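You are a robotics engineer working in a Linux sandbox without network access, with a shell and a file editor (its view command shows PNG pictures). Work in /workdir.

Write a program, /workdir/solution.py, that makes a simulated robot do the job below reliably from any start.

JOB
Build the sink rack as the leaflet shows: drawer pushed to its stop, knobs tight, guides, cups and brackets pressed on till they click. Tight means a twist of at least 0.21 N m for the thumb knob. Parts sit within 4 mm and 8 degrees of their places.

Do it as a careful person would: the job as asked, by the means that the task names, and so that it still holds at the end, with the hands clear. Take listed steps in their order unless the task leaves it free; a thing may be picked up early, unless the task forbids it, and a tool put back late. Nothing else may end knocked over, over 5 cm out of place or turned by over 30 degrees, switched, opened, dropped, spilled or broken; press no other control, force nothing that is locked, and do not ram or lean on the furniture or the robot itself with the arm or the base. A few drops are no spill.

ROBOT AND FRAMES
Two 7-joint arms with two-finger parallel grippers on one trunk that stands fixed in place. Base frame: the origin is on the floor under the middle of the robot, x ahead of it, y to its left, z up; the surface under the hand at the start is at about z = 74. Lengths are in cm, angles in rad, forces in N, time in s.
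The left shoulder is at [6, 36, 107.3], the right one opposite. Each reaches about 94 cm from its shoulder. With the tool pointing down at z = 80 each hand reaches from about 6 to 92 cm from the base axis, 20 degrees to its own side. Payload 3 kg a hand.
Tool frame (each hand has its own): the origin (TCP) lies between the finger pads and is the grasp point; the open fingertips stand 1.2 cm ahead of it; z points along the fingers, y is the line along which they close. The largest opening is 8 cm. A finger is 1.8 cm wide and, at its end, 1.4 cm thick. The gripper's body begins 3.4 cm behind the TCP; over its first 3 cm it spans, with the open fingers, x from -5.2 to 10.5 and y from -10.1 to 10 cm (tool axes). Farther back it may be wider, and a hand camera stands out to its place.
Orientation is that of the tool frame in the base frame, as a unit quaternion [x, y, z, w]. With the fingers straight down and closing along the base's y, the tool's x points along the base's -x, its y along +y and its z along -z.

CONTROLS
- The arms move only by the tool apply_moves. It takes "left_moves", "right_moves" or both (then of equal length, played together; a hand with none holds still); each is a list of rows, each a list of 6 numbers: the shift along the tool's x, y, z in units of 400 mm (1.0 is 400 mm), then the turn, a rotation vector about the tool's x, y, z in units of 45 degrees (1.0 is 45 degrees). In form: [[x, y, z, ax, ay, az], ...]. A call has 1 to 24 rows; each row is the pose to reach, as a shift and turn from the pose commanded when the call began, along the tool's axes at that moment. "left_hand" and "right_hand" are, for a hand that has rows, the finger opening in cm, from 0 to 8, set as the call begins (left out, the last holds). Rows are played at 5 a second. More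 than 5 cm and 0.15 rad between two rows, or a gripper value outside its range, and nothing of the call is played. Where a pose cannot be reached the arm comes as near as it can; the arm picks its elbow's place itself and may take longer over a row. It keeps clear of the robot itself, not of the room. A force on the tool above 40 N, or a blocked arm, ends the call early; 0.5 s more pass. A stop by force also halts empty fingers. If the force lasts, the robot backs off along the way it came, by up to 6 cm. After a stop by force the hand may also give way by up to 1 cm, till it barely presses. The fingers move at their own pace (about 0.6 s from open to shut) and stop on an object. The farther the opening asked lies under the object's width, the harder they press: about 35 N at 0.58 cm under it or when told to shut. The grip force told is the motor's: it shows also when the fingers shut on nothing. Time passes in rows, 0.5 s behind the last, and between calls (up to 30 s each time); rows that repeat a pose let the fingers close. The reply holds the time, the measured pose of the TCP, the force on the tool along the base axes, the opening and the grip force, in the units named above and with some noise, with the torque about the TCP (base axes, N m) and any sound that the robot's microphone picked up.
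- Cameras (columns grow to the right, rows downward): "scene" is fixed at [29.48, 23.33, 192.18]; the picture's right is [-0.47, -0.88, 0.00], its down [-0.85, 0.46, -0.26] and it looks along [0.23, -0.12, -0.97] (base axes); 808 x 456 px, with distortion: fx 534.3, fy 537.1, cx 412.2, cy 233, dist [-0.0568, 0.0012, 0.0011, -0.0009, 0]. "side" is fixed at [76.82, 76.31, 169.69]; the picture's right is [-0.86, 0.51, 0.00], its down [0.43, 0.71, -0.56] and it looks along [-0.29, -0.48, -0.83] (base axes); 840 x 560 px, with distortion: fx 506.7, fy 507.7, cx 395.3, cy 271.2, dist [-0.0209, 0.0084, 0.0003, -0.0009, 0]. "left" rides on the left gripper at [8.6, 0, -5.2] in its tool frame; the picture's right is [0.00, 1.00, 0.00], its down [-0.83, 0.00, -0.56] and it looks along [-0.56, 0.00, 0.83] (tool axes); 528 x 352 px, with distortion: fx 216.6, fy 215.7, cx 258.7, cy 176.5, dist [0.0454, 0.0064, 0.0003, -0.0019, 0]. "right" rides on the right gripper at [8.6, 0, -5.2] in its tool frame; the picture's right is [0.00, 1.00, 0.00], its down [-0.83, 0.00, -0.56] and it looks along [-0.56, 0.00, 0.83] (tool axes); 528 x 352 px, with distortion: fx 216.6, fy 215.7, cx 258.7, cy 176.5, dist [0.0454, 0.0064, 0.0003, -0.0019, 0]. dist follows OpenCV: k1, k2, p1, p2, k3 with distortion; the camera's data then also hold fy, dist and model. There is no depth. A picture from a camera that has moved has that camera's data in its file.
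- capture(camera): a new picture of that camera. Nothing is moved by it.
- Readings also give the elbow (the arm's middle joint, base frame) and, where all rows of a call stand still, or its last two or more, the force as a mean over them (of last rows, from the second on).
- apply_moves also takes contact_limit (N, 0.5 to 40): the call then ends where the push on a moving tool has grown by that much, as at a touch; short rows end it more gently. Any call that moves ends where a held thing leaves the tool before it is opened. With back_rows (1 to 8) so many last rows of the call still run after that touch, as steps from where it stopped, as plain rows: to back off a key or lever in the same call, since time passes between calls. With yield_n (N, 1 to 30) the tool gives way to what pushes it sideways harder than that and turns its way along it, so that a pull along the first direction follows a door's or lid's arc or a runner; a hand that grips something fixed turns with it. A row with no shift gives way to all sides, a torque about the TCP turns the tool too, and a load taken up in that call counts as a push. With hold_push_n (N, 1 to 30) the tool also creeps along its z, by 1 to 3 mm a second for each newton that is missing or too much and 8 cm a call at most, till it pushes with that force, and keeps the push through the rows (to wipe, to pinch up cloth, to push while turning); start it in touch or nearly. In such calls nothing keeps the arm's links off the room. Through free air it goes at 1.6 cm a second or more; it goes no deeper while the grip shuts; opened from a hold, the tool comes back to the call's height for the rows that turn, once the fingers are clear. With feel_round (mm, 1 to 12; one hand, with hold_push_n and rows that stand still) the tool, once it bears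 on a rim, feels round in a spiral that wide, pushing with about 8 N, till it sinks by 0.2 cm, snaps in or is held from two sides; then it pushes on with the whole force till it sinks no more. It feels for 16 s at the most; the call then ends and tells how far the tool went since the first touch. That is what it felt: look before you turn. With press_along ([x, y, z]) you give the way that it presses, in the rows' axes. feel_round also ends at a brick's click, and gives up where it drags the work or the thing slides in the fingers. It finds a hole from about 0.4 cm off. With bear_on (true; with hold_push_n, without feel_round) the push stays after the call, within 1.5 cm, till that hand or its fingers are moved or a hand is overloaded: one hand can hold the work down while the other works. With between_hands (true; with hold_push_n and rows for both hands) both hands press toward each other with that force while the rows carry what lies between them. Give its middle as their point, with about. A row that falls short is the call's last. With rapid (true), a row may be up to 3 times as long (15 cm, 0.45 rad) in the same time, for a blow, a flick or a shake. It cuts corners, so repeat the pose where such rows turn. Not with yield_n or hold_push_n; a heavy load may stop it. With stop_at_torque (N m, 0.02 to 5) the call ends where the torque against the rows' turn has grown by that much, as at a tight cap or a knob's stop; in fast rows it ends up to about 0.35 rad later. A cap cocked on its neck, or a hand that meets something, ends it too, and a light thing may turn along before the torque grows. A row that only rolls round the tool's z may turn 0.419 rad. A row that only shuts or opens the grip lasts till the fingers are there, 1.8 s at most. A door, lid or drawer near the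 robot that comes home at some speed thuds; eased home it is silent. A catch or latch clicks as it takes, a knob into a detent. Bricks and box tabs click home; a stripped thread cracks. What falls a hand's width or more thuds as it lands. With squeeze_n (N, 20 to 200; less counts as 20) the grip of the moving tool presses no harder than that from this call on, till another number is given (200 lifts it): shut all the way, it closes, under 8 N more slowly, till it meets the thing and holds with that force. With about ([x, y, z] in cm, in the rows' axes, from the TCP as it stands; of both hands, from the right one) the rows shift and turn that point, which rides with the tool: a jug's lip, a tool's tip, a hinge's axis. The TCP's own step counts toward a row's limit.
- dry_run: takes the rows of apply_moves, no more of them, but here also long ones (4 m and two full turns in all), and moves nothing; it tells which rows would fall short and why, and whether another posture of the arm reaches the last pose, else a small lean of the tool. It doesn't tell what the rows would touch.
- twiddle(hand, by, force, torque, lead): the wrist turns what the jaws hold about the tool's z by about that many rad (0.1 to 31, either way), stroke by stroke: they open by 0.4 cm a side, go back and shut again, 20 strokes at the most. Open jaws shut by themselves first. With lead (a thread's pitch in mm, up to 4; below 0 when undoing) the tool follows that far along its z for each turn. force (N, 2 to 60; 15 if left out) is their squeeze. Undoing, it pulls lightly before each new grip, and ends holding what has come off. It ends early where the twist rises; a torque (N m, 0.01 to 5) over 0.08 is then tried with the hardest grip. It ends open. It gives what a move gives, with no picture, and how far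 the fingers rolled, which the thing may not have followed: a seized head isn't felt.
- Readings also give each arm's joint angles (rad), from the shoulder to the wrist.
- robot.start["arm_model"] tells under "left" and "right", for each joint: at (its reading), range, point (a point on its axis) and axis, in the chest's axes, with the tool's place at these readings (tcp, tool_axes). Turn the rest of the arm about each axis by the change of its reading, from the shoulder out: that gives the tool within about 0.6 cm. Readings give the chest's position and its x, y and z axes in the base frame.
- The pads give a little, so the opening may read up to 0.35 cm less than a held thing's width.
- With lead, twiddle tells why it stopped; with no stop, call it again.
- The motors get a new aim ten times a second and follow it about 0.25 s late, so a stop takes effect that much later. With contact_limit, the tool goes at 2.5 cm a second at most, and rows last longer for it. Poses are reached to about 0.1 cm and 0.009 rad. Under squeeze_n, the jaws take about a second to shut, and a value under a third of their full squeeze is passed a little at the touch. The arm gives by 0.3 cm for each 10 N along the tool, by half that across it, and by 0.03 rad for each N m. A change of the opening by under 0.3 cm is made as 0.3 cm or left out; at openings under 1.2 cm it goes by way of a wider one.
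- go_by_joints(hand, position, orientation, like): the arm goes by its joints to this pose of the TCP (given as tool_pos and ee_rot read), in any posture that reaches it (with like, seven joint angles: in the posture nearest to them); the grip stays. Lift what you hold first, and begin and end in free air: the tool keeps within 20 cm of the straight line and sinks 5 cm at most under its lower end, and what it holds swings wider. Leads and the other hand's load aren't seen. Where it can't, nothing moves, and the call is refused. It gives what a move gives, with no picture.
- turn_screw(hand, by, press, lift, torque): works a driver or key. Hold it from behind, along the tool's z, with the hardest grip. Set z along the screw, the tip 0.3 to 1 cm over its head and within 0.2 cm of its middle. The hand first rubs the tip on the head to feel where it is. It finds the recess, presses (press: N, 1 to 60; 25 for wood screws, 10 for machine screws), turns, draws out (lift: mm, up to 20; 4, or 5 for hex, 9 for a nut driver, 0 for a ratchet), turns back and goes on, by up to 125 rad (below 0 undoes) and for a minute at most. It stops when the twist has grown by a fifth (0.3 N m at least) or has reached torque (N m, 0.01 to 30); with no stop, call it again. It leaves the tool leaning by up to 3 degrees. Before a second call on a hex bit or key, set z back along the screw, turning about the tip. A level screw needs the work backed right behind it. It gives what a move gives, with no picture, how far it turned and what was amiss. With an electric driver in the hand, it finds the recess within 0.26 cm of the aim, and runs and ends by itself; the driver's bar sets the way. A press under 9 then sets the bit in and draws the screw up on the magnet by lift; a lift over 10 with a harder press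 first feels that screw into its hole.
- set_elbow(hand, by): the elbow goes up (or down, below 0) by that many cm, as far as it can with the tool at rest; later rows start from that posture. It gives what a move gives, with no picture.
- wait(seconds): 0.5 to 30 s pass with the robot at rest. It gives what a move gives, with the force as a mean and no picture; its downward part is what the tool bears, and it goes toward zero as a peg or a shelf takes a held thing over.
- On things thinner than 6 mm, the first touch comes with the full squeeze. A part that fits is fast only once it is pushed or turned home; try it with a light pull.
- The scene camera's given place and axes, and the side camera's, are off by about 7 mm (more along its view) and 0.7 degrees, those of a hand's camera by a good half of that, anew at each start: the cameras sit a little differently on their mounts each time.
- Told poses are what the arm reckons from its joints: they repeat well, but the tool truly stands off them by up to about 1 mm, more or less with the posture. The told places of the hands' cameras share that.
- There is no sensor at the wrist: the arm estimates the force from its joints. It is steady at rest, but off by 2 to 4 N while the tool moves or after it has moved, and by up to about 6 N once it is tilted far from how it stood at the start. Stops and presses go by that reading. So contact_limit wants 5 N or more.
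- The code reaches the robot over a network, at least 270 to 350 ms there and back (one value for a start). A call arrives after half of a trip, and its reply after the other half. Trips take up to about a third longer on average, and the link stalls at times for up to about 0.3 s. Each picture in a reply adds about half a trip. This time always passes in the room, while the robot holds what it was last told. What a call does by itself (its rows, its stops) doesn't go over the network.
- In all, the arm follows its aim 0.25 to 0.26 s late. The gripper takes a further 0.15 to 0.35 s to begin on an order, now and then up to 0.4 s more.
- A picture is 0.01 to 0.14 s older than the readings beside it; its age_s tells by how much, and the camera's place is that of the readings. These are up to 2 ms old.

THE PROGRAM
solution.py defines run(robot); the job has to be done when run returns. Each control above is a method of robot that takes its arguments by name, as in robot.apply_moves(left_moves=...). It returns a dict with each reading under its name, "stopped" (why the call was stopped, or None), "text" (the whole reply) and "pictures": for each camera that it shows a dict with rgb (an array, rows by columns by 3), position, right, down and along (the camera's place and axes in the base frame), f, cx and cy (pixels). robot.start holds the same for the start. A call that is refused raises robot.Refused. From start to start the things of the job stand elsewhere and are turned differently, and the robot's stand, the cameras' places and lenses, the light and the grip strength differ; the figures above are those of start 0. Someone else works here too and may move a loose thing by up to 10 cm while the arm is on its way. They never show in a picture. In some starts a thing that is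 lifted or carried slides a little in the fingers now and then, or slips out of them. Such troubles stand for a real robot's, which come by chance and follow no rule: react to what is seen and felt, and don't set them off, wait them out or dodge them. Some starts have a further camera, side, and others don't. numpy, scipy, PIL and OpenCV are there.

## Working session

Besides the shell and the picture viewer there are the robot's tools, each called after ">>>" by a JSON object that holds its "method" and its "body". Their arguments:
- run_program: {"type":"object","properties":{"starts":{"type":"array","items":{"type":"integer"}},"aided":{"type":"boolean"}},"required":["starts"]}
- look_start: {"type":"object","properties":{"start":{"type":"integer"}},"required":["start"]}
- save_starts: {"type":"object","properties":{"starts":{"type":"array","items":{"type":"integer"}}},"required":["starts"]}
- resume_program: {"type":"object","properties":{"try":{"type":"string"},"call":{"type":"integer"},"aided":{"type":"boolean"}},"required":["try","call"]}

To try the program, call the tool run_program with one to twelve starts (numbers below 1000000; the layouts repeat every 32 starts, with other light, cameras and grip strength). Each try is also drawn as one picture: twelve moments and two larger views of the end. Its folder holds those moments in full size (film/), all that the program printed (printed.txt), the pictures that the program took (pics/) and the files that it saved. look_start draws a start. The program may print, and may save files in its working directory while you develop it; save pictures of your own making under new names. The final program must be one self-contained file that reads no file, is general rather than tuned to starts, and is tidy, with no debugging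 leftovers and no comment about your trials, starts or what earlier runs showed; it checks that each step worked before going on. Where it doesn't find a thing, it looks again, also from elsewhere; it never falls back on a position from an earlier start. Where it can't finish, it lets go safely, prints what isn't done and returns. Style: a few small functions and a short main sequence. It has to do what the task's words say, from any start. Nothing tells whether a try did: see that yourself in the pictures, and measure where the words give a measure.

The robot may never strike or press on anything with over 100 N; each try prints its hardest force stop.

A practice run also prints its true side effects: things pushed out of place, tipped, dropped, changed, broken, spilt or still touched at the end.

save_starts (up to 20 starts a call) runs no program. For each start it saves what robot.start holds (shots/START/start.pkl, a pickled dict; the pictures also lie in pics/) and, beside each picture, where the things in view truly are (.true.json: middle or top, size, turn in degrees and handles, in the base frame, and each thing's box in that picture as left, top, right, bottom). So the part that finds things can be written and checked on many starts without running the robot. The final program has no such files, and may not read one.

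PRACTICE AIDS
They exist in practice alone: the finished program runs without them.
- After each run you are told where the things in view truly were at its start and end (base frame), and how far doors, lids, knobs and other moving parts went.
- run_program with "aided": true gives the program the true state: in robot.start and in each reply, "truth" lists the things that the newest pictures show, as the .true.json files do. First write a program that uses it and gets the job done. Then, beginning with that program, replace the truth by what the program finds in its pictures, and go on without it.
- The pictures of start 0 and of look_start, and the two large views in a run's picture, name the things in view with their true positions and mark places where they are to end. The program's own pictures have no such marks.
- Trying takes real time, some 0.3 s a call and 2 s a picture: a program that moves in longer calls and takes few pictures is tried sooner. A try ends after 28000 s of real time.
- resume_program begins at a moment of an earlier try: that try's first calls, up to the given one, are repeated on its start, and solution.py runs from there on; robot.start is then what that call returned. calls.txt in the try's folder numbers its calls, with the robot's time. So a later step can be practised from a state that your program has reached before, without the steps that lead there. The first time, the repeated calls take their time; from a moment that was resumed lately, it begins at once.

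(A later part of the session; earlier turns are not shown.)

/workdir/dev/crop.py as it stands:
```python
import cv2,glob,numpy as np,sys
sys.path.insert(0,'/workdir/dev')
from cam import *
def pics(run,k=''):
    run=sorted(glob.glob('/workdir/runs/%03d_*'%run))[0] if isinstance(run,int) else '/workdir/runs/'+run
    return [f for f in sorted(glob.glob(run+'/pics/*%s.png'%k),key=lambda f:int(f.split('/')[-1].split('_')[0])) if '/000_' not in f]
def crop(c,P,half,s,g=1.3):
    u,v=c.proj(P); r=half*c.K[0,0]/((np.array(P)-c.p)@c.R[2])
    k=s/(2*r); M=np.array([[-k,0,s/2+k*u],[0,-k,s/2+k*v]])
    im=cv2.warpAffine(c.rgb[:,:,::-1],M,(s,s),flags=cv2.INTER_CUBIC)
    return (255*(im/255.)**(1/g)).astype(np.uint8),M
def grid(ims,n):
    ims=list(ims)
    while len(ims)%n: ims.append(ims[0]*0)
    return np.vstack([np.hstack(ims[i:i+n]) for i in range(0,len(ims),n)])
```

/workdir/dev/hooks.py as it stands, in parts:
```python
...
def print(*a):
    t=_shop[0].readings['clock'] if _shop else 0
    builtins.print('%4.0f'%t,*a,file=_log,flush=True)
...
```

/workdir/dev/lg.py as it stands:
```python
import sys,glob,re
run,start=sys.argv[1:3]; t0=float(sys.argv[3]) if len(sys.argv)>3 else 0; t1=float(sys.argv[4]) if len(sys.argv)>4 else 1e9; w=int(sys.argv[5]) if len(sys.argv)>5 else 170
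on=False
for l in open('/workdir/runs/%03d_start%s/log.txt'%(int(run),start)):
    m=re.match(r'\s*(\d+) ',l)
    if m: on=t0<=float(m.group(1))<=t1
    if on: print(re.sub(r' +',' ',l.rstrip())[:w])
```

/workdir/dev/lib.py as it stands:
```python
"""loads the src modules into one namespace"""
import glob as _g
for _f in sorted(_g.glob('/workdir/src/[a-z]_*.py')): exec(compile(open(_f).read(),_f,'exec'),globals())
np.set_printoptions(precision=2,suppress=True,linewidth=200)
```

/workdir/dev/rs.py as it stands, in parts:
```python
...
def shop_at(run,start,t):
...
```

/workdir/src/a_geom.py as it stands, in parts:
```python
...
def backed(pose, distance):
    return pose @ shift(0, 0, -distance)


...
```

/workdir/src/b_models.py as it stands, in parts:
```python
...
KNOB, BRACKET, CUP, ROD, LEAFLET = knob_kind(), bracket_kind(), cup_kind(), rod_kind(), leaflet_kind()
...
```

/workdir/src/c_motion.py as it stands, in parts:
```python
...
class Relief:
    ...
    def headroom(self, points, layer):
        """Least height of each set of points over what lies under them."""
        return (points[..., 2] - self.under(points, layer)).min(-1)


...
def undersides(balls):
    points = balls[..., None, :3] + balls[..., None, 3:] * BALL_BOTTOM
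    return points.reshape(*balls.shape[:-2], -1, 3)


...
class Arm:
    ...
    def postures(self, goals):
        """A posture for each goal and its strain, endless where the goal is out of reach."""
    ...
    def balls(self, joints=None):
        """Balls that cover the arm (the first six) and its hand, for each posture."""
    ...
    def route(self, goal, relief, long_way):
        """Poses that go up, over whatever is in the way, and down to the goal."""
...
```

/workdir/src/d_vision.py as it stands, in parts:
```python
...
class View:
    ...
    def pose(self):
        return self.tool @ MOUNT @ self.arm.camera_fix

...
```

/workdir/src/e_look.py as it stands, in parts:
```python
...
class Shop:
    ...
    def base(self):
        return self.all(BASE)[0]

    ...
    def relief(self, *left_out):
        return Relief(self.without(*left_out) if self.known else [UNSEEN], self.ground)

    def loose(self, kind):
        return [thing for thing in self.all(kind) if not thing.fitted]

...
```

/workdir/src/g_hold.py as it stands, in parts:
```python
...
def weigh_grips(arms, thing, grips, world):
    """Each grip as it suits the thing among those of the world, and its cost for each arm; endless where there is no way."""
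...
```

```bash
cd /workdir && python dev/lg.py 23 36 1570 1872 200; cat dev/sh.py; ls runs/023_start36 runs/023_start36/film
```

```text
1570 CHECKPOINT 10 595
1578 inspect knob [44.9 16.4 75.4] 2 0.81 [0. 1.9]
1578 pick knob [44.9 16.4 75.4] right [ 1.1 -0.5 0.9] 1.6 0.7 8.7 3.8 0.08 [ 0.43 0.14 -0.89]
1594 front 1.26
1594 shift [0.04 0.86]
1601 touch [0.19 0.17] [-1.1 0.4 0.2] ose now lies on the row's line, as far along as the tool got
1604 clasp right 1.6 1.48 39.2 [-1. 1. -0.8] 0.0
1606 the knob has left the right hand
1614 inspect knob [36.2 47.1 75.4] 2 0.93 [0.1 1.3]
1614 pick knob [36.2 47.2 75.4] left [0.2 0.1 1.9] 3.76 0.7 1.7 1.6 0.85 [-0.38 -0.07 -0.92]
1620 front 1.18
1620 shift [0.02 0.24]
1626 clasp left 3.76 3.77 38.8 [1.1 0.4 2.6] 0.01
1629 held left 1 3.77 [0.6 0.63] [ 0.01 0.01 0. -0.36 -0.23 -0.15]
1629 put down knob [64.3 41.2 75.8]
1640 touch [0.69 0.35] [-0.4 -0.4 1.8] ose now lies on the row's line, as far along as the tool got
1650 inspect knob [64.8 43. 75.8] 2 0.93 [ 2.1 22.5]
1650 pick knob [66.9 42.4 75.8] left [0.4 0. 1. ] 1.6 0.7 4.9 0.6 0.85 [ 0.07 0.25 -0.97]
1660 front 0.99
1660 shift [0.02 0.16]
1666 clasp left 1.6 1.51 38.5 [-0.3 0.7 1.4] -0.05
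1670 held left 1 1.51 [0.51 0.5 ] [0.01 0. 0.03 0.06 0.09 0.17]
1670 options left inf 4.3 12
1670 meeting 47 5.2 [ 56. -20. 88.] [[0.39, -0.33, -0.86], [0.16, 0.99, -0.01]]
1692 held left 2 1.51 [0.47 0.47] [ 0.07 0.04 0. -0.34 0.26 -0.41]
1699 clasp right 2.8 2.64 38.8 [-2.6 2.6 0.5] -0.02
1703 held right 2 2.64 [0.58 0.57] [-0.07 0.04 0.06 -1.01 -0.13 -0.01]
1708 options right 0.1 6.3 240
1716 the knob has left the right hand
1736 gather knob 1.09 [62.7 -7.1 75.6]
1749 inspect knob [62.7 -7.1 75.6] 2 1.09 [0. 1.8]
1749 gather knob 1.1 [46.1 15.4 75.4]
1764 inspect knob [46.1 15.4 75.4] 2 0.78 [0. 0.2]
1772 inspect knob [62.8 -7. 75.6] 2 1.05 [0. 1.3]
1772 pick knob [62.7 -7. 75.6] right [0.9 0. 1. ] 1.6 0.7 9.3 4.3 0.2 [-0.2 0.16 -0.97]
1777 front 1.2
1777 shift [0.01 0.4 ]
1787 clasp right 1.6 1.51 38.7 [-1.6 1.2 0. ] -0.12
1788 the knob has left the right hand
1795 inspect knob [46. 15.4 75.4] 2 0.88 [0. 0.4]
1795 pick knob [46. 15.4 75.4] right [ 0.2 -0.5 1.9] 3.76 0.7 12.9 2.4 0.85 [ 0.63 -0.33 -0.7 ]
1804 SOUND heard: thud
1804 STOP 699 stopped in row 15 (right hand): the force on the tool passed its limit at 44 N (the readings are from after the stop); the commanded pose is now the m
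1804 the right arm was stopped: stopped in row 15 (right hand): the force on the tool passed its limit at 44 N (the readings are from after the stop); the commanded pose is now the measured one
1814 STOP 702 stopped in row 12 (left hand): the force on the tool passed its limit at 40 N (the readings are from after the stop); the commanded pose is now the me
1814 the left arm was stopped: stopped in row 12 (left hand): the force on the tool passed its limit at 40 N (the readings are from after the stop); the commanded pose is now the measured one
1825 inspect knob [46. 15.4 75.4] 2 0.31 [15.6 80.4]
1835 inspect knob [46. 15.4 75.4] 2 0.21 [ 1.1 97.9]
1835 the knob is not where it was
1854 gather knob 0.9 [63.5 11.5 90. ]
1864 inspect knob [63.5 11.5 90. ] 2 0.92 [ 0.3 106.7]
1864 gather knob 0.61 [51.7 58.6 75.2]
1871 STOP 725 stopped in row 11 (left hand): the force on the tool passed its limit at 47 N (the readings are from after the stop); the commanded pose is now the me
1871 the left arm was stopped: stopped in row 11 (left hand): the force on the tool passed its limit at 47 N (the readings are from after the stop); the commanded pose is now the measured one
from off import *
import sys
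a=sys.argv[1:]; show(int(a[0]),int(a[1]),float(a[2]),float(a[3]),int(a[4]) if len(a)>4 else 3,float(a[5]) if len(a)>5 else 1.0,model=len(a)<7)
runs/023_start36:
calls.txt
cp_0.pkl
cp_1.pkl
cp_10.pkl
cp_11.pkl
cp_12.pkl
cp_2.pkl
cp_3.pkl
cp_4.pkl
cp_5.pkl
cp_6.pkl
cp_7.pkl
cp_8.pkl
cp_9.pkl
end.pkl
film
film.png
log.txt
pics
printed.txt
solution.py
states.pkl

runs/023_start36/film:
00_0s.png
01_52s.png
02_179s.png
03_255s.png
04_399s.png
05_620s.png
06_947s.png
07_1248s.png
08_1609s.png
09_1879s.png
10_2313s.png
11_2831s.png
```

```bash
cd /workdir && cat dev/off.py dev/rs.py; sed -n 690,703p runs/023_start36/calls.txt | cut -c1-260
```

```text
"""offline views from saved pictures"""
from lib import *
import json,glob,time,pickle
from crop import pics,grid
class FakeArm:
    def __init__(s,side): s.side=side; s.camera_fix=SAME; s.width=8.0; s.other=s; s.pose=SAME; s.load=None
class Far: load=None; width=8.0; pose=shift(0,0,300)
def load_views(files,width=8.0):
    arms={k:FakeArm(k) for k in('left','right')}; out=[]
    for f in files:
        d=json.load(open(f[:-4]+'.json')); d['rgb']=cv2.imread(f)[:,:,::-1]; a=arms['left' if 'left' in f.split('/')[-1] else 'right']; a.width=width
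        a.pose=frame(d['position'],d['along'],np.array(d['down']))@inv(MOUNT); a.other=Far; v=View(a,d); v.name=f; out.append(v)
    return out
def truth(s): 
    T={}
    for f in glob.glob(f'/workdir/shots/{s%32}/pics/*.true.json'):
        for t in json.load(open(f))['things']: T[(t['name'],tuple(t['centre']))]=t
    return list(T.values())
def draw(view,things,s=1.0,g=1.2,mask=False):
    im=cv2.resize(view.rgb[:,:,::-1],None,fx=s,fy=s,interpolation=cv2.INTER_CUBIC); im=(255*(im/255.)**(1/g)).astype(np.uint8)
    if mask: im[cv2.resize(view.free,im.shape[1::-1])==0,2]=160
    for t in things:
        sh=t.kind.shape; i=sh.seen_from(carry(inv(t.pose),view.pose[:3,3])); P=carry(t.pose,sh.points[i]); P=P[view.shows(P)]
        P=P[~view.hidden(P,[o for o in things if o is not t])]
        for u in (view.pixels(P)+0.5)*s-0.5: cv2.circle(im,(int(u[0]*16),int(u[1]*16)),10,(255,255,0),-1,cv2.LINE_AA,4)
    return im
def zoom(view,things,centre,half,size=400,g=1.3):
    u=view.pixels(np.array(centre,float)); r=half*216/max(3,carry(inv(view.pose),centre)[2]); s=size/2/r
    M=np.array([[s,0,size/2-s*u[0]],[0,s,size/2-s*u[1]]]); im=cv2.warpAffine(view.rgb[:,:,::-1],M,(size,size),flags=cv2.INTER_CUBIC); im=(255*(im/255.)**(1/g)).astype(np.uint8)
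    for t in things:
        sh=t.kind.shape; i=sh.seen_from(carry(inv(t.pose),view.pose[:3,3])); P=carry(t.pose,sh.points[i]); P=P[view.shows(P)]
        P=P[~view.hidden(P,[o for o in things if o is not t])]
        for u in view.pixels(P)@M[:,:2].T+M[:,2]: cv2.circle(im,(int(u[0]*16),int(u[1]*16)),14,(255,255,0),-1,cv2.LINE_AA,4)
    return im
class Run:
    """views and states of a try"""
    def __init__(s,run,start=None):
        s.dir=glob.glob('/workdir/runs/%03d_start%s*'%(run,'' if start is None else start))[0] if start is None else '/workdir/runs/%03d_start%d'%(run,start)
        s.states=[]; f=open(s.dir+'/states.pkl','rb')
        try:
            while 1: s.states.append(pickle.load(f))
        except EOFError: pass
        s.files=[p for p in sorted(glob.glob(s.dir+'/pics/*.png'),key=lambda f:int(f.split('/')[-1].split('_')[0])) if '/000_' not in p][-len(s.states):]
        s.arms={k:FakeArm(k) for k in('left','right')}; s.arms['left'].other=s.arms['right']; s.arms['right'].other=s.arms['left']
        s.calls=[t['calls'] for t in s.states]; s.clocks=[t['clock'] for t in s.states]
        try: s.end=pickle.load(open(s.dir+'/end.pkl','rb'))
        except Exception: s.end=s.states[-1]
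    def view(s,i,fix=None):
        st=s.states[i]
        for k,a in s.arms.items():
            d=st['arms'][k]; a.pose,a.width,a.hold=d['pose'],d['width'],d['hold']; a.load=d['load'] and s.thing(d['load']); a.camera_fix=s.end['arms'][k]['fix']
        d=json.load(open(s.files[i][:-4]+'.json')); d['rgb']=cv2.imread(s.files[i])[:,:,::-1]; v=View(s.arms[st['side']],d); v.i=i; v.clock=st['clock']; return v
    def at(s,t0,t1=None): return [s.view(i) for i,c in enumerate(s.clocks) if t0<=c<=(t1 or t0+1)]
    def before(s,t,n): return [s.view(i) for i in [i for i,c in enumerate(s.clocks) if c<=t+0.6][-n:]]
    def thing(s,p): return Thing(globals()[p[0]],p[1].copy(),p[2])
    def things(s,i=None): return [s.thing(p) for p in (s.end if i is None else s.states[i])['things']]
def label(im,text): cv2.putText(im,text,(4,14),0,0.5,(0,0,255),1); return im
def save(ims,n,name='a'): cv2.imwrite('/workdir/v/%s.png'%name,grid(ims,n))

def held(r,i):
    """the loads as known just after picture i"""
    st=r.states[i]; nx=r.states[min(i+1,len(r.states)-1)]; out=[]
    for k,d in st['arms'].items():
        if d['load']: out.append(Thing(globals()[d['load'][0]],d['pose']@(nx['arms'][k]['hold'] if nx['arms'][k]['load'] else d['hold'])))
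    return out
def show(run,start,t0,t1,n=3,s=1.0,name='a',model=True,step=1):
    r=Run(run,start); ims=[]
    for v in r.at(t0,t1)[::step]:
        ims.append(label(draw(v,(r.things(min(v.i+1,len(r.states)-1))+held(r,v.i)) if model else [],s),'%d %s'%(v.clock,v.arm.side)))
    save(ims,n,name); return r
"""a Shop as it was at a picture of a run"""
from plan import *
def shop_at(run,start,t):
    r=Run(run,start); i=max(k for k,c in enumerate(r.clocks) if c<=t+0.6); st=r.states[i]
    shop=shop_of(r.dir+'/cp_0.pkl'); shop.things=r.things(i)
    for a in shop.arms:
        d=st['arms'][a.side]; R=shop.readings
        R[a.side+'_tool_pos'],R[a.side+'_ee_rot'],R[a.side+'_joint angles'],R[a.side+'_width']=d['pose'][:3,3],Rotation.from_matrix(d['pose'][:3,:3]).as_quat(),d['joints'],d['width']
        a.hold,a.camera_fix,a.load=d['hold'],d['fix'],d['load'] and r.thing(d['load'])
        if a.load: a.grip=min(a.load.kind.grips,key=lambda g:np.abs(g.pose-inv(a.hold)).sum())
    return shop,r
690 1782.1 s apply_moves
691 1784.7 s apply_moves
692 1786.6 s apply_moves
693 1788.3 s apply_moves
694 1789.8 s apply_moves
695 1790.2 s capture
696 1795.2 s apply_moves
697 1795.6 s capture
698 1800.1 s apply_moves
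699 1803.9 s apply_moves
700 1809.2 s apply_moves
701 1810.4 s apply_moves
702 1813.5 s apply_moves
703 1818.7 s apply_moves
```

View /workdir/runs/023_start36/film.png

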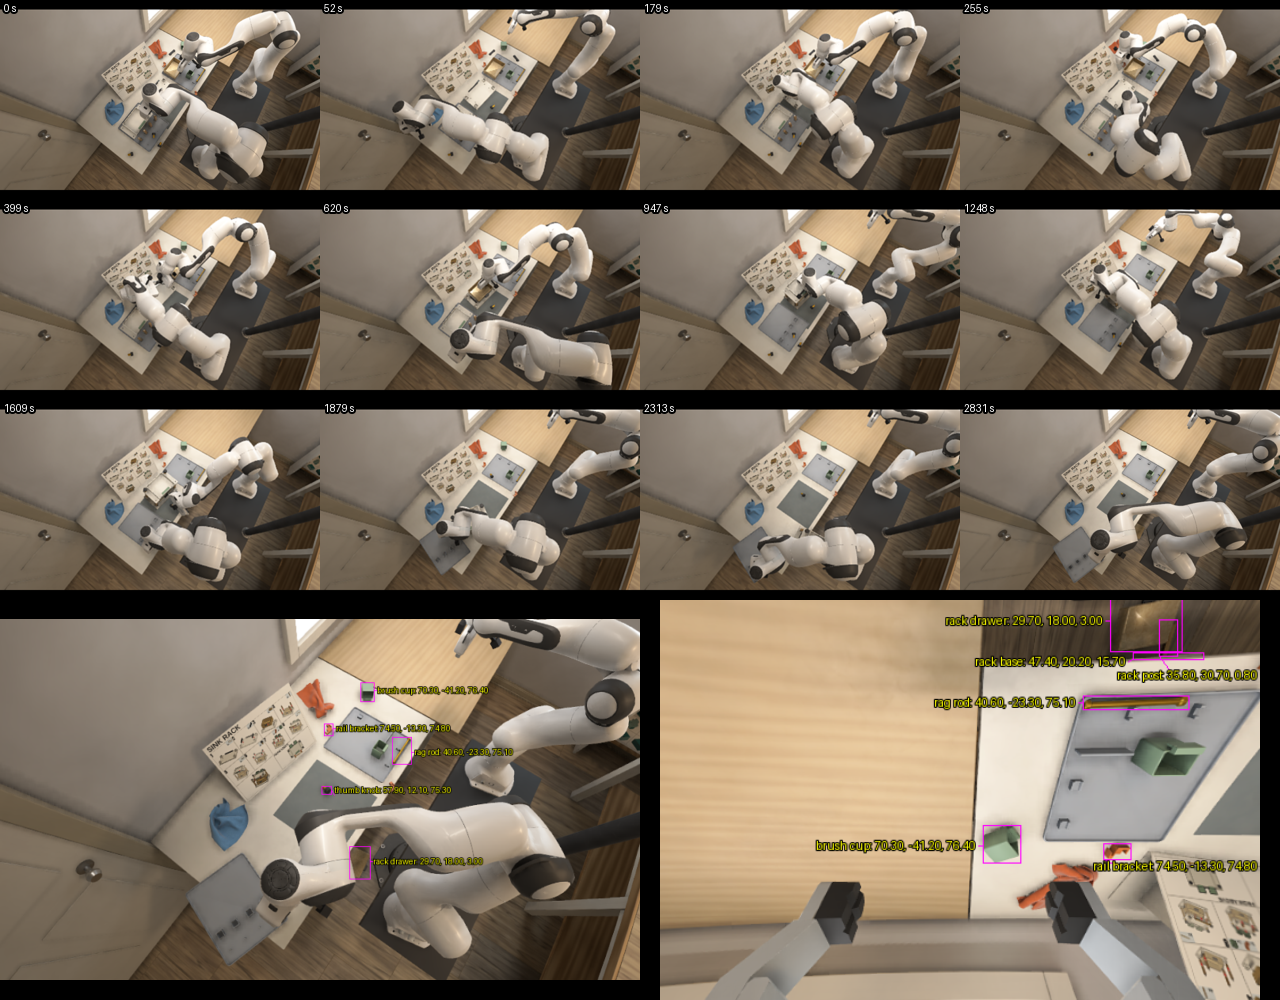

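```bash
cd /workdir && cat src/b_models.py
```

```text
# ------------------------------------------------------------------ the hand

FINGERTIP, HALF_FINGER, WIDEST = 1.2, 0.9, 8.0
BODY = np.array([[(-2.2, -10.1, -5.0), (2.2, 10.1, -3.4)], [(-3.1, -10.1, -10.3), (3.1, 10.1, -5.0)],
                 [(3.0, -2.0, -9.5), (10.5, 2.0, -4.8)], [(-5.2, -1.8, -8.8), (-3.0, 1.8, -4.6)],
                 [(-4.4, -4.4, -16.0), (4.4, 4.4, -10.3)]]) + [(-0.5, -0.5, -0.5), (0.5, 0.5, 0.2)]
HAND_BALLS = np.array([(0, y, -7, 4.6) for y in (-7.5, -2.5, 2.5, 7.5)] + [(0, y, -1.3, 2.6) for y in (-3.5, 0, 3.5)]
                      + [(8, 0, -7, 3.4), (0, 0, -13, 5), (0, 0, -21, 6.5)], float)


def hand_boxes(narrow, wide):
    """Lowest and highest corners of the boxes that the hand fills between two openings."""
    steps = [(HALF_FINGER, 1.4, -0.5, FINGERTIP), (1.05, 2.0, -1.7, -0.5), (1.05, 2.7, -3.4, -1.7)]
    fingers = [[(-half, narrow / 2, back), (half, wide / 2 + thick, front)] for half, thick, back, front in steps]
    return np.vstack([fingers, np.sort(np.multiply(fingers, (1, -1, 1)), axis=1), BODY])


def skin(boxes, pitches):
    """Points on the faces of the boxes."""
    points = []
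    for (low, high), pitch in zip(boxes, pitches):
        grid = np.array(list(itertools.product(*(np.linspace(a, b, int((b - a) / pitch) + 2) for a, b in zip(low, high)))))
        points.append(grid[((grid == low) | (grid == high)).any(1)])
    return np.vstack(points)


@functools.lru_cache(64)
def hand_skin(narrow, wide):
    return skin(hand_boxes(narrow, wide), [0.7] * 6 + [1.4] * 4 + [2.5])


def outside(boxes, points):
    """How far the nearest of the points is from the boxes."""
    return np.maximum(boxes[:, None, 0] - points, points - boxes[:, None, 1]).max(2).min()


def box_gaps(boxes, others, poses):
    """Least gap between the boxes and the other boxes, for each pose of these."""
    theirs = poses[:, :3, :3].swapaxes(1, 2)
    mine = np.broadcast_to(np.eye(3), theirs.shape)
    axes = np.concatenate([mine, theirs, unit(np.cross(mine[:, :, None], theirs[:, None])).reshape(-1, 9, 3)], axis=1).swapaxes(1, 2)
    (a, half_a), (b, half_b) = ((some.mean(-2) @ along, np.ptp(some, axis=-2) / 2 @ np.abs(along))
                                for some, along in ((boxes, axes), (others, theirs @ axes)))
    b += poses[:, None, :3, 3] @ axes
    return (np.abs(a[:, :, None] - b[:, None]) - half_a[:, :, None] - half_b[:, None]).max(3).min((1, 2))


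def finger_pieces(opening):
    outlines = [[(0, -0.5), (0, 1.2), (1.35, 1.2), (1.65, -0.5)], [(0.8, -0.5), (1.65, -0.5), (2.1, -1.5), (1.1, -1.5)],
                [(1.1, -1.5), (2.1, -1.5), (2.8, -2.8), (2.8, -4.5), (1.6, -4.5)]]
    return [Prism((np.array(outline) + (opening / 2, 0)) * (side, 1), about(0, half), tint, axis=0)
            for side in (-1, 1) for outline, half, tint in zip(outlines, (0.95, 1.0, 1.05), ('dark', None, None))]


# ------------------------------------------------------------------ the parts

@dataclass(eq=False)
class Grip:
    """Where the tool stands on a part. `fits` marks a grip with which the part can be put in its place. The open fingers
    leave `play` on each side and may stay back by `give`. Grips of one `family` differ only by a turn that leaves the part alike."""
    pose: np.ndarray
    width: float
    cost: float
    fits: bool
    play: float
    give: float
    family: int = 0

    @property
    def opening(self):
        return min(WIDEST, self.width + 2 * self.play)

    def boxes(self):
        """What the hand fills as it comes in along its axis and closes."""
        return hand_boxes(self.width, self.opening) - [[[0, 0, 6], [0, 0, 0]]]


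def pinch(tip, approach, closing, width, tilts=(0,), cost=0.0, fits=False, play=0.7, give=0.45):
    """Grips whose fingertips come as far as `tip`: one for each tilt and each side for the camera."""
    grips = []
    for tilt in tilts:
        lead = FINGERTIP * np.cos(np.radians(tilt)) + HALF_FINGER * abs(np.sin(np.radians(tilt)))
        pose = frame(tip - lead * approach, approach, closing) @ turn(Y, tilt)
        grips += [Grip(pose @ turn(Z, roll), width, cost + abs(tilt) / 40, fits, play, give) for roll in (0, 180)]
    return grips


def leaning(*degrees):
    return (0, *degrees, *(-angle for angle in degrees))


@dataclass(eq=False)
class Kind:
    """A sort of thing. Each of its `cues` is a tint, the points where it may show best and the size of the patch; `rests` are
    the ways it can lie flat and `leans` some ways it can lean; `alike` are the turns that leave it the same, `twins` those
    that leave it nearly so but for some dark `telltales`, and `spin` is the axis about which it is round. `plain` is the merit
    that it has when well seen."""
    name: str
    shape: Shape
    cues: list = ()
    rests: list = field(default_factory=lambda: [SAME])
    leans: list = field(default_factory=list)
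    grips: list = field(default_factory=list)
    alike: list = field(default_factory=lambda: [SAME])
    spin: np.ndarray = None
    yaws: range = range(0, 360, 15)
    margin: float = 0.05
    twins: list = ()
    dark_parts: list = ()
    plain: float = 0.55

    def levers(self, pose):
        """How far the thing, in that pose, reaches out from each of the room's axes through its middle."""
        corners = (self.shape.corners - self.shape.middle) @ pose[:3, :3].T
        return np.sqrt(((corners ** 2).sum(1, keepdims=True) - corners ** 2).max(0))

    def spread(self, pose):
        """How far off a first guess at its pose may be."""
        loose, levers = bool(self.leans), self.levers(pose)
        return np.r_[[0.4 + 0.05 * self.shape.radius] * 2, 0.3 * loose, [0.12 * loose] * 2, 0.4 / np.sqrt(levers[2] + 3)]

    def slack(self, pose):
        """How far off a good guess may be."""
        turning = np.minimum(0.35 / self.levers(pose), 0.15)
        return np.r_[0.35, 0.35, 0.15, turning[:2] if self.leans else [0.004] * 2, turning[2]]

    def angle(self, pose, other):
        """Degrees between two poses, as far as they can be told apart."""
        if self.spin is None:
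            return min(gap(pose @ same, other)[1] for same in self.alike)
        axis = other[:3, :3] @ self.spin
        return np.degrees(np.arccos(np.clip(max((pose @ same)[:3, :3] @ self.spin @ axis for same in self.alike), -1, 1)))

    def __post_init__(self):
        grips = []
        for (family, grip), same in itertools.product(enumerate(self.grips), self.alike):
            pose = same @ grip.pose
            fresh = all(np.abs(pose - other.pose).max() > 1e-6 for other in grips)
            if fresh and outside(grip.boxes(), carry(inv(pose), self.shape.points)) > -0.04:
                grips.append(replace(grip, pose=pose, family=family))
        self.grips = grips


def turns(axis, count):
    return [turn(axis, 360 * k / count) for k in range(count)]


SIDES = (-1, 1)
PLATE_TOP, POST_LENGTH, SHELF_FLOOR, SHELF_TOP, SHELF_WALL = 1.38, 12.5, 0.4, 2.85, 7.1
STUDS = [(11.0 * u, 5.5 * v) for v in (1, -1) for u in SIDES]
RACK_MIDDLE, GUIDE_SPAN, BRACKET_SPAN, CUP_SPAN = -0.1, 8.9, 5.88, 4.22


def base_kind():
    pieces = [block(about(0, 12.6), about(0, 8.1), (0, PLATE_TOP), 'white'),
              block(about(0, 5.95), (7.54, 8.1), (PLATE_TOP, 2.7), 'dark')]
    for u, v in STUDS:
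        pieces += walls(about(u, 1.2), about(v + RACK_MIDDLE, 1.2), (PLATE_TOP, 3.77), 0.3, 'white')
    holes = [(circle(0.33, u * GUIDE_SPAN, RACK_MIDDLE + v * 2.6, 12), PLATE_TOP, 'dark') for u in SIDES for v in SIDES]
    return Kind('base', Shape(pieces, holes), [('white', (0, 0, 1.2), 18), ('dark', (0, 7.8, 2.2), 3)], plain=0.46)


def guide_kind():
    pieces = [block(about(0, 0.5), about(0, 3.8), (0, 2), 'dark')]
    pieces += [cylinder(0.29, (-0.78, 0), 'dark', (0, v * 2.6)) for v in SIDES]
    grips = pinch((0, 0, 0.25), -Z, X, 1, leaning(15, 30), fits=True) + pinch((0, 0, 1.1), -Z, X, 1, leaning(20), 1, True)
    grips += pinch((0, 2.3, 0.25), -Z, X, 1, leaning(20), 0.6, give=1.1) + pinch((0, 0, 1.7), Z, X, 1, cost=0.6, give=1.1)
    for v in (-1.1, 0, 1.1):
        grips += pinch((-0.3, v, 1), -X, Z, 2, leaning(15, 30), give=0.5)
    grips += pinch((0, 2.1, 1), -Y, X, 1, leaning(25)) + pinch((-0.3, 0, 1), -X, Y, 7.6, leaning(15, 30), 7)
    rests = [turn(Y, 90), SAME, turn(Y, 180)]
    leans = [turn(Y, 90) @ turn(Z, side * 12) for side in SIDES] + [turn(Y, 110), turn(Y, 70)]
    return Kind('guide', Shape(pieces, pitch=0.2), [('dark', [(0, 0, 1), (0, 2.4, 1)], 3.5)], rests, leans, grips, turns(Z, 2),
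                twins=[shift(Z) @ roll @ shift(-Z) for roll in turns(Y, 8)[1:]], dark_parts=[Shape(pieces[:1]), Shape(pieces[1:], pitch=0.15)], plain=0.66)


def drawer_kind():
    pieces = walls(about(0, 8.25), about(0, 6.5), (0, 6), 0.25, 'beige')
    pieces += [block(about(0, 8), about(0, 6.25), (0, 0.3), 'beige'), block(about(0, 2), (-8.1, -6.5), (3.4, 4.7))]
    grips = pinch((0, 6.38, 3.9), -Z, Y, 0.25, leaning(15, 30), 2.5, True, 1.0)
    for u in SIDES:
        grips += pinch((u * 8.13, 0, 3.9), -Z, X, 0.25, leaning(15, 30), fits=True, play=1.0)
        grips += pinch((u * 3.5, -6.38, 3.9), -Z, Y, 0.25, leaning(15), 3, True, 1.0)
    return Kind('drawer', Shape(pieces, pitch=0.5), [('beige', (0, 0, 3), 13)], grips=grips, twins=[turn(Z, 180)],
                dark_parts=[Shape(pieces[-1:], pitch=0.2)], plain=0.5)


def post_kind():
    pieces = [block(about(0, 0.8), about(0, 0.8), (0, POST_LENGTH), 'wood'), cylinder(0.28, (POST_LENGTH, 14.1))]
    grips = pinch((0, 0, 10.7), -Z, Y, 1.6, leaning(15, 30), fits=True)
    for height in (3, 6.2):
        grips += pinch((-0.65, 0, height), -X, Y, 1.6, leaning(20), 0.3)
    return Kind('post', Shape(pieces), [('wood', (0, 0, 7), 2)], [SAME, turn(Y, 90)], [turn(Y, 80)], grips, turns(Z, 4),
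                twins=turns(Z, 16)[1:4])


def shelf_kind():
    pieces = [block(about(0, 12.5), about(0, 7.3), (0, SHELF_FLOOR), 'white')]
    pieces += walls(about(0, 8.64), about(0, 7.3), (SHELF_FLOOR, SHELF_TOP), 0.39, 'white')
    pieces += [block(about(0, 4), (-7.33, -7.3), (0.62, 2.2), 'green')]
    for v, span, half in ((-SHELF_WALL, BRACKET_SPAN, 1.14), (SHELF_WALL, CUP_SPAN, 2.26)):
        pieces += [block(about(a * span + b * half, 0.12), about(v, 0.2), (SHELF_TOP, 3.16), 'dark') for a in SIDES for b in SIDES]
    marks = [(oblong(about(0, 4), (-6.5, -4.5)), SHELF_FLOOR, 'green')]
    marks += [(circle(0.47, u, v, 12), SHELF_FLOOR, 'dark') for u, v in STUDS]
    grips = []
    for side in SIDES:
        grips += pinch((0, side * SHELF_WALL, 0.8), -Z, Y, 0.39, leaning(15, 30), fits=True, play=0.9)
        grips += pinch((side * 8.45, 0, 0.8), -Z, X, 0.39, leaning(15, 30), 0.8, True, 0.9)
    return Kind('shelf', Shape(pieces, marks), [('green', (0, -5.5, SHELF_FLOOR), 4)], grips=grips, plain=0.38)


def knob_kind():
    pieces = [cylinder(0.8, (0, 2.2), 'brass'), cylinder(1.4, (2.2, 3.76), 'dark')]
    grips = pinch((0, 0, 2.3), -Z, Y, 2.8, fits=True) + pinch((-0.95, 0, 3.1), -X, Y, 2.8, leaning(15, 30), give=0.85)
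    grips += pinch((-0.95, 0, 1.05), -X, Y, 1.6, leaning(15, 30), 0.2, give=0.85) + pinch((0, 0, 1.6), Z, Y, 1.6, cost=0.2)
    grips += pinch((-0.95, 0, 1.88), -X, Z, 3.76, leaning(22), 1.5, give=0.85)
    rests, leans = ([turn(Y, tilt) for tilt in tilts] for tilts in ((90, 0, 180), (76, 64, 103)))
    cues = [('brass', (0, 0, 1.1), 2), ('dark', (0, 0, 3.5), 3)]
    return Kind('knob', Shape(pieces, pitch=0.2), cues, rests, leans, grips, turns(Z, 16), Z)


def hook(half, tint):
    """The cap and the lip that go over a wall of the shelf; the lip lies toward -y."""
    lip = [(-0.22, 0), (-0.55, 0), (-0.55, -1.2), (-0.5, -1.2), (-0.22, -0.95)]
    return [block(about(0, half), about(0, 0.55), (0, 1), tint), Prism(lip, about(0, half), tint, axis=0)]


def bracket_kind():
    leg = [(0.22, 0), (0.55, 0), (0.55, -2.4), (0.5, -2.4), (0.22, -2.15)]
    arm = [[(0.55, -2.4), (0.55, -0.4), (2.05, -0.4), (2.2, -0.55), (2.2, -2.4)], oblong((2.2, 3.3), (-2.4, -1.8)),
           [(3.75, -2.4), (3.75, -0.4), (3.45, -0.4), (3.3, -0.55), (3.3, -2.4)]]
    pieces = hook(0.9, 'orange') + [Prism(leg, about(0, 0.9), 'orange', axis=0)]
    pieces += [Prism(outline, about(0, 0.6), 'orange', axis=0) for outline in arm]
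    grips = pinch((0, 0, -0.2), -Z, Y, 1.1, leaning(15, 30), fits=True) + pinch((0, 2.0, -2.0), -Z, X, 1.2, leaning(20), 0.5)
    grips += pinch((0, 2.1, -0.75), Z, X, 1.2, leaning(20, 40)) + pinch((0, 1.2, -1.6), -Y, X, 1.2, leaning(20), 0.2)
    for side in SIDES:
        grips += pinch((side * 0.45, 0, 0.8), side * X, Y, 1.1, leaning(15, 30), give=0.9)
        grips += pinch((side * 0.3, 1.6, -0.8), side * X, Y, 4.3, leaning(15, 30), 1, give=0.6)
        grips += pinch((side * 0.45, 1.8, -1.4), side * X, Z, 2, leaning(15, 30), 0.5, give=0.7)
    rests, leans = ([turn(Y, side * tilt) @ turn(Z, side * -5.6) for side in SIDES for tilt in tilts] for tilts in ((90,), (105, 75)))
    rests += [SAME, turn(X, 90), turn(X, -90), turn(X, 203)]
    return Kind('bracket', Shape(pieces, pitch=0.15), [('orange', (0, 1.1, -1), 3.5)], rests, leans, grips)


def cup_kind():
    pieces = hook(2.0, 'green') + [block(about(0, 2.5), ys, (-6, 0), 'green') for ys in ((0.22, 0.5), (4.57, 4.85))]
    pieces += [Prism([(u * 2.8, 0.52), (u * 2.5, 0.22), (u * 2.5, 4.85), (u * 2.8, 4.55)], (-6, 0), 'green') for u in SIDES]
    pieces += [block(about(0, 2.5), (0.5, 4.57), (-6, -5.7), 'green')]
    grips = pinch((0, 0, -0.6), -Z, Y, 1.1, leaning(15, 30), fits=True) + pinch((0, 2.9, -2.2), -Z, X, 5.6, leaning(20), 0.5, give=1)
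    grips += pinch((0, 2.5, -3.8), Z, X, 5.6, leaning(25), 0.2) + pinch((0, 2.53, -3.8), Z, Y, 4.63, leaning(25), 0.2)
    for side in SIDES:
        grips += pinch((0, 2.53 + side * 0.1, -4.3), side * Y, X, 5.6, leaning(15, 30), give=1.2)
        grips += pinch((-side * 0.4, 2.53, -4.3), side * X, Y, 4.63, leaning(15, 30), give=1.5)
    rests = [SAME, turn(X, 81), turn(X, -90), turn(Y, 90), turn(Y, -90)]
    return Kind('cup', Shape(pieces), [('green', (0, 2.4, -3), 6)], rests, [turn(X, 193)], grips)


def rod_kind():
    pieces = [cylinder(0.48, about(0, 6.8), 'brass', axis=0)]
    pieces += [cylinder(0.72, (side * 6.8, side * 7.65), 'brass', axis=0) for side in SIDES]
    grips = pinch((0, 0, -0.5), -Z, Y, 0.96, leaning(20), fits=True, give=0.6)
    grips += pinch((2.6, 0, -0.5), -Z, Y, 0.96, leaning(20), 0.6, True, give=0.6)
    grips += pinch((5.7, 0, -0.5), -Z, Y, 0.96, leaning(20), 2, give=0.6)
    return Kind('rod', Shape(pieces), [('brass', [(0, 0, 0), (3, 0, 0), (6, 0, 0)], 3.5)], [SAME], [turn(Y, 8), turn(Y, 16)], grips,
                [a @ b for a in turns(X, 24) for b in turns(Z, 2)], X, range(0, 360, 10))


def tray_kind(fixtures):
    pieces = [block(about(0, 13.17), about(0, 15.67), (0, 0.4), 'grey'), *walls(about(0, 13.5), about(0, 16), (0, 1.05), 0.33, 'grey')]
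    pieces += [block(about(u, a), about(v, b), (0.4, top), 'grey') for u, v, a, b, top in fixtures]
    return Kind('tray', Shape(pieces, pitch=0.6), margin=0, plain=0.4)


def leaflet_kind():
    drawings = [(u, v, 1.5, 1.0) for u, v in ((5, 24), (-15, 13.5), (-5, 13.5), (5, 13.5), (15, 13.5), (-10, 5))]
    marks = [(oblong(about(u, a), about(v, b)), 0, 'beige') for u, v, a, b in drawings]
    marks += [(oblong((7.8, 12.2), (8, 9)), 0, 'green')]
    return Kind('leaflet', Shape([block(about(0, 21), (0.5, 31), (-0.5, 0), 'white')], marks, 1.0), rests=[turn(X, 61)])


@functools.lru_cache(16)
def hand_kind(opening):
    body = [block(*zip(low, high)) for low, high in BODY]
    return Kind('hand', Shape(finger_pieces(opening) + body, pitch=99), margin=0.25)


BASE, GUIDE, DRAWER, POST, SHELF = base_kind(), guide_kind(), drawer_kind(), post_kind(), shelf_kind()
KNOB, BRACKET, CUP, ROD, LEAFLET = knob_kind(), bracket_kind(), cup_kind(), rod_kind(), leaflet_kind()
DRAWER_TRAY = tray_kind([(7.5, -6.8, 4.5, 0.2, 3.15), (10, 0.45, 0.92, 0.9, 1.9), (10, 10.4, 0.92, 0.9, 1.9),
                         (-5, -13.1, 0.3, 1, 1.8), (5, -13.1, 0.3, 1, 1.8)])
SHELF_TRAY = tray_kind([(u * 3.2, -4.97, 1.25, 1.25, 2) for u in (-3, -1, 1, 3)]
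                       + [(u * 3.3, -11.55, 0.22, 0.22, 1.2) for u in (-3, -1, 1, 3)])
FLOORS = {DRAWER_TRAY: 0.4, SHELF_TRAY: 0.4, BASE: PLATE_TOP, DRAWER: 0.3, SHELF: SHELF_FLOOR}
COUNTS = {BASE: 1, DRAWER: 1, SHELF: 1, POST: 4, CUP: 2, ROD: 1, KNOB: 4, BRACKET: 2, GUIDE: 2}


@dataclass(eq=False)
class Thing:
    """A thing where it is; `fitted` marks a part of the rack."""
    kind: Kind
    pose: np.ndarray
    fitted: bool = False

    @property
    def middle(self):
        return carry(self.pose, self.kind.shape.middle)


UNSEEN = Thing(Kind('room that may be taken', Shape([block((25, 110), (-70, 85), (0, 15), 'white'),
                                                     block((76, 110), (-35, 50), (0, 26))], pitch=99)), shift(0, 0, TABLE))
```

```bash
cd /workdir && cat dev/plan.py | head -40; cat > /tmp/a.py <<'E'
import sys; sys.path.insert(0,'/workdir/dev')
from rs import *
np.set_printoptions(suppress=True,precision=2,linewidth=170)
shop,r=shop_at(23,36,1795.6)
arm=shop.arms[1]
print(arm.pose,arm.joints, shop.base.pose)
th=[t for t in shop.loose(KNOB)]
for t in th: print(t.middle,t.pose[:3,2])
t=min(th,key=lambda t:np.linalg.norm(t.middle-[46,15.4,75.4]))
grips,costs=weigh_grips(shop.arms,t,KNOB.grips,shop.things)
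k=min(range(len(grips)),key=lambda k:np.linalg.norm((t.pose@grips[k].pose)[:3,2]-[.63,-.33,-.7])+(np.isinf(costs[1,k]))*9+abs(grips[k].width-3.76))
g=grips[k]; print(costs[1,k],t.pose@g.pose)
goal=backed(t.pose@g.pose,6); rel=shop.relief()
print(arm.postures(goal[None]))
for lw in (False,True):
    poses,joints,miss=arm.route(goal,rel,lw)
    print(lw,len(poses),miss); print(joints[::3])
    print(np.array(poses)[::2,:3,3].T)
    print(rel.headroom(undersides(arm.balls(joints)[:,:6]),rel.wide))
s2,_=shop_at(23,36,1825); print(s2.arms[1].joints,s2.arms[1].pose)
E
python /tmp/a.py
```

```text
"""offline planner statistics from cp_0 maps"""
from off import *
import sys,lib
def shop_of(f):
    d=pickle.load(open(f,'rb'))
    class R: start=d['start']
    shop=Shop(R); shop.things=[Thing(globals()[p[0]],p[1].copy(),p[2]) for p in d['things']]; shop.known=True
    shop.table=d['table'] if d['table'].dtype!=np.uint8 else d['table']*20.-10; shop.ground=d['ground'].astype(np.float32)
    return shop
def maps():
    m={}
    for f in sorted(glob.glob('/workdir/runs/*/cp_0.pkl')): m[int(f.split('start')[1].split('/')[0])%32]=f
    return dict(sorted(m.items()))
def play(s,f):
    shop=shop_of(f); out=[]; first=shop_of(f)
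    for k,step in enumerate(STEPS):
        place=place_of(shop,step); tg=costs_to_go(shop,step.kind,place)
        if not shop.loose(step.kind): out.append('%d %s MISSING'%(k,step.kind.name)); shop.things.append(Thing(step.kind,place,True)); continue
        c,thing,arm,grip=best_pick(shop,shop.loose(step.kind),tg)
        if not np.isfinite(tg).any(): out.append('%d %s NOPLACE'%(k,step.kind.name))
        elif c>14:
            t0=min(first.all(step.kind),key=lambda t:np.linalg.norm(t.middle-thing.middle)); c0=best_pick(first,[t0],tg)[0]
            out.append('%d %s %s %.0f (at start %.0f)'%(k,step.kind.name,thing.middle.round(1),c,c0))
        thing.pose=place; thing.fitted=True
    print(s,shop.all(BASE)[0].middle[:2].round(),'; '.join(out),flush=True)
if __name__=='__main__':
    M=maps()
    for s in ([int(a) for a in sys.argv[1:]] or M): play(s,M[s])
[[ 0.75 -0.64 -0.2  63.51]
 [-0.62 -0.77  0.16 -7.61]
 [-0.25  0.   -0.97 78.37]
 [ 0.    0.    0.    1.  ]] [ 0.05  0.81  0.41  1.72 -0.1   0.79 -2.02] [[-0.15  0.99 -0.   60.51]
 [-0.99 -0.15  0.   11.9 ]
 [ 0.    0.    1.   74.01]
 [ 0.    0.    0.    1.  ]]
[46.04 15.42 75.38] [0.46 0.89 0.  ]
2.652921856340895 [[ 0.62 -0.46  0.63 45.62]
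 [-0.32 -0.89 -0.33 15.63]
 [ 0.71  0.   -0.7  75.58]
 [ 0.    0.    0.    1.  ]]
(array([[ 1.2 ,  0.77, -0.06,  1.72, -0.95,  0.99, -0.81]]), array([0.23]))
False 19 0.041071801695145974
[[ 0.01  0.59  0.45  1.74 -0.02  0.98 -2.02]
 [ 0.29  0.36  0.35  1.96 -0.23  0.79 -1.74]
 [ 0.64  0.35  0.21  1.99 -0.63  0.79 -1.29]
 [ 1.    0.64  0.08  1.82 -0.99  0.94 -0.86]]
[[63.51 63.51 63.51 59.17 54.84 50.5  48.33 46.16 43.99 41.82]
 [-7.61 -7.61 -7.61 -2.57  2.48  7.52 10.05 12.57 15.09 17.61]
 [81.32 87.21 90.16 94.76 94.39 94.02 90.46 86.9  83.35 79.79]]
[27.82 25.02 22.68 24.81 25.62 22.66 22.98 20.76 23.8  19.87 15.7 ]
True 49 85.85172446361463
[[ 0.01  0.59  0.45  1.74 -0.02  0.98 -2.02]
 [ 0.17  0.48  0.32  1.81  0.03  0.94 -1.6 ]
 [ 0.32  0.4   0.2   1.86  0.04  0.91 -1.14]
 [ 0.46  0.37  0.11  1.91  0.02  0.85 -0.67]
 [ 0.58  0.35  0.02  1.95 -0.03  0.79 -0.17]
 [ 0.7   0.33 -0.06  1.98 -0.09  0.75  0.34]
 [ 0.82  0.33 -0.12  2.01 -0.17  0.72  0.86]
 [ 0.93  0.33 -0.19  2.02 -0.26  0.71  1.39]
 [ 1.03  0.34 -0.24  2.02 -0.34  0.71  1.92]
 [ 1.31  0.38 -0.49  2.02 -0.31  0.7   2.08]
 [ 1.97  0.8  -1.16  2.    0.4   0.71  2.08]
 [ 2.16  1.45 -1.46  1.92  1.1   1.03  2.08]
 [ 2.21  1.73 -1.58  1.88  1.35  1.22  2.08]
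 [ 2.27  1.73 -1.53  1.87  1.34  1.12  2.08]
 [ 2.34  1.73 -1.48  1.86  1.32  1.01  2.08]]
[[63.51 63.51 63.51 62.52 61.54 60.55 59.57 58.58 57.6  56.61 55.62 54.64 53.65 52.67 51.68 50.7  49.71 48.72 47.74 46.75 45.77 44.78 43.79 42.81 41.82]
 [-7.61 -7.61 -7.61 -6.46 -5.32 -4.17 -3.02 -1.88 -0.73  0.42  1.56  2.71  3.86  5.    6.15  7.29  8.44  9.59 10.73 11.88 13.03 14.17 15.32 16.47 17.61]
 [81.32 87.21 90.16 91.7  93.24 94.78 94.78 94.72 94.65 94.58 94.51 94.44 94.37 94.3  94.23 94.14 93.69 93.16 91.25 89.34 87.43 85.52 83.61 81.7  79.79]]
[27.82 28.59 24.2  24.82 25.43 22.75 23.34 21.95 22.93 22.68 21.23 22.16 21.89 22.45 24.61 24.34 30.06 32.37 25.47 25.51 22.29 25.62 22.4  22.47 22.53 22.58 23.39 25.57
 29.93 28.95 27.64 25.89 24.33 22.84 21.4  19.32 19.4  19.29 19.15 18.59 17.78 16.99 16.24 15.54 14.89]
[-0.16 -0.58 -0.24  2.49 -0.14  1.23 -0.32] [[ -1.     0.    -0.    40.1 ]
 [  0.     1.     0.   -52.22]
 [  0.    -0.    -1.   112.04]
 [  0.     0.     0.     1.  ]]
```

```bash
cd /workdir && for s in 37 38 39 40 44; do echo == $s; grep -n -E "CHECKPOINT|STOP|thud|pop|has left|Trouble|does not|cannot|no way|nowhere|not where|has moved|did not|slid" runs/023_start$s/log.txt | grep -v "it sank\|torque asked\|CHECKPOINT" | cut -c1-150 | head -50; done
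```

```text
== 37
70: 494 SOUND heard: pop
231:1199 STOP 527 the grip shut on nothing
234:1202 the knob does not sit right
237:1216 the knob is not where it was
278:1428 the knob does not go into its place
312:1575 the knob does not go into its place
356:1788 the knob does not go into its place
391:1950 the knob does not go into its place
412:2112 STOP 879 the grip shut on nothing
415:2115 the knob does not sit right
416:2126 the robot refused: it found no way there; nothing moved
435:2224 SOUND heard: pop
445:2266 SOUND heard: thud, thud
450:2279 STOP 951 stopped in row 4 (right hand): the force on the tool passed its limit at 42 N (the readings are from after the stop); the commanded 
457:2284 STOP 953 stopped in row 7 (right hand): the force on the tool passed its limit at 49 N (the readings are from after the stop); the commanded 
== 38
194:1052 the shelf has left the left hand
316:1998 the knob has left the right hand
326:2208 STOP 809 stopped in row 11 (right hand): the force on the tool passed its limit at 40 N (the readings are from after the stop); the commanded
328:2212 STOP 812 stopped in row 2 (right hand): the force on the tool passed its limit at 40 N (the readings are from after the stop); the commanded 
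330:2213 STOP 813 stopped in row 2 (right hand): the force on the tool passed its limit at 40 N (the readings are from after the stop); the commanded 
333:2227 a knob is nowhere to be seen
335:2363 a knob is nowhere to be seen
340:2482 a knob is nowhere to be seen
342:2634 a knob is nowhere to be seen
344:2722 a knob is nowhere to be seen
359:2797 the bracket has left the left hand
447:3212 SOUND heard: thud
448:3212 STOP 1310 stopped in row 21 (left hand): the held thing left the tool; the commanded pose is now the measured one
452:3217 the cup has left the left hand
464:3280 the left hand did not get hold of the cup
467:3287 SOUND heard: thud
468:3287 STOP 1341 stopped in row 15 (right hand): the held thing left the tool; the commanded pose is now the measured one
472:3292 the cup has left the right hand
476:3439 STOP 1414 stopped in row 11 (right hand): the force on the tool passed its limit at 40 N (the readings are from after the stop); the commande
478:3450 STOP 1418 stopped in row 16 (right hand): the force on the tool passed its limit at 42 N (the readings are from after the stop); the commande
480:3451 STOP 1419 stopped in row 3 (right hand): the force on the tool passed its limit at 40 N (the readings are from after the stop); the commanded
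514:3654 a cup is nowhere to be seen
516:3738 a cup is nowhere to be seen
518:3838 a cup is nowhere to be seen
519:3952 STOP 1712 stopped in row 19 (right hand): the force on the tool passed its limit at 40 N (the readings are from after the stop); the commande
521:3962 STOP 1715 stopped in row 14 (right hand): the force on the tool passed its limit at 40 N (the readings are from after the stop); the commande
523:3964 STOP 1716 stopped in row 4 (right hand): the force on the tool passed its limit at 40 N (the readings are from after the stop); the commanded
526:3976 a cup is nowhere to be seen
528:4059 a cup is nowhere to be seen
530:4157 a cup is nowhere to be seen
== 39
67: 427 STOP 178 stopped in row 1 (right hand): the force on the tool passed its limit at 40 N (the readings are from after the stop); the commanded p
97: 573 the drawer has left the left hand
174: 880 the post has left the left hand
206:1070 the robot refused: it found no way there; nothing moved
== 40
57: 371 STOP 149 stopped in row 4 (right hand): the force on the tool passed its limit at 40 N (the readings are from after the stop); the commanded p
== 44
102: 928 STOP 379 stopped in row 8 (right hand): the force on the tool passed its limit at 40 N (the readings are from after the stop); the commanded 
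109: 954 STOP 391 stopped in row 7 (right hand): the force on the tool passed its limit at 40 N (the readings are from after the stop); the commanded 
114: 972 the guide has moved
120: 996 STOP 409 stopped in row 7 (right hand): the force on the tool passed its limit at 40 N (the readings are from after the stop); the commanded 
127:1020 STOP 421 stopped in row 6 (right hand): the force on the tool passed its limit at 40 N (the readings are from after the stop); the commanded 
134:1064 the guide has moved
140:1089 STOP 450 stopped in row 6 (right hand): the force on the tool passed its limit at 40 N (the readings are from after the stop); the commanded 
147:1114 STOP 462 stopped in row 6 (right hand): the force on the tool passed its limit at 40 N (the readings are from after the stop); the commanded 
154:1143 STOP 475 stopped in row 7 (right hand): the force on the tool passed its limit at 40 N (the readings are from after the stop); the commanded 
161:1169 STOP 487 stopped in row 6 (right hand): the force on the tool passed its limit at 40 N (the readings are from after the stop); the commanded 
167:1212 there is no way to take the guide
173:1241 STOP 517 stopped in row 6 (right hand): the force on the tool passed its limit at 40 N (the readings are from after the stop); the commanded 
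545:3431 the cup does not sit right
```

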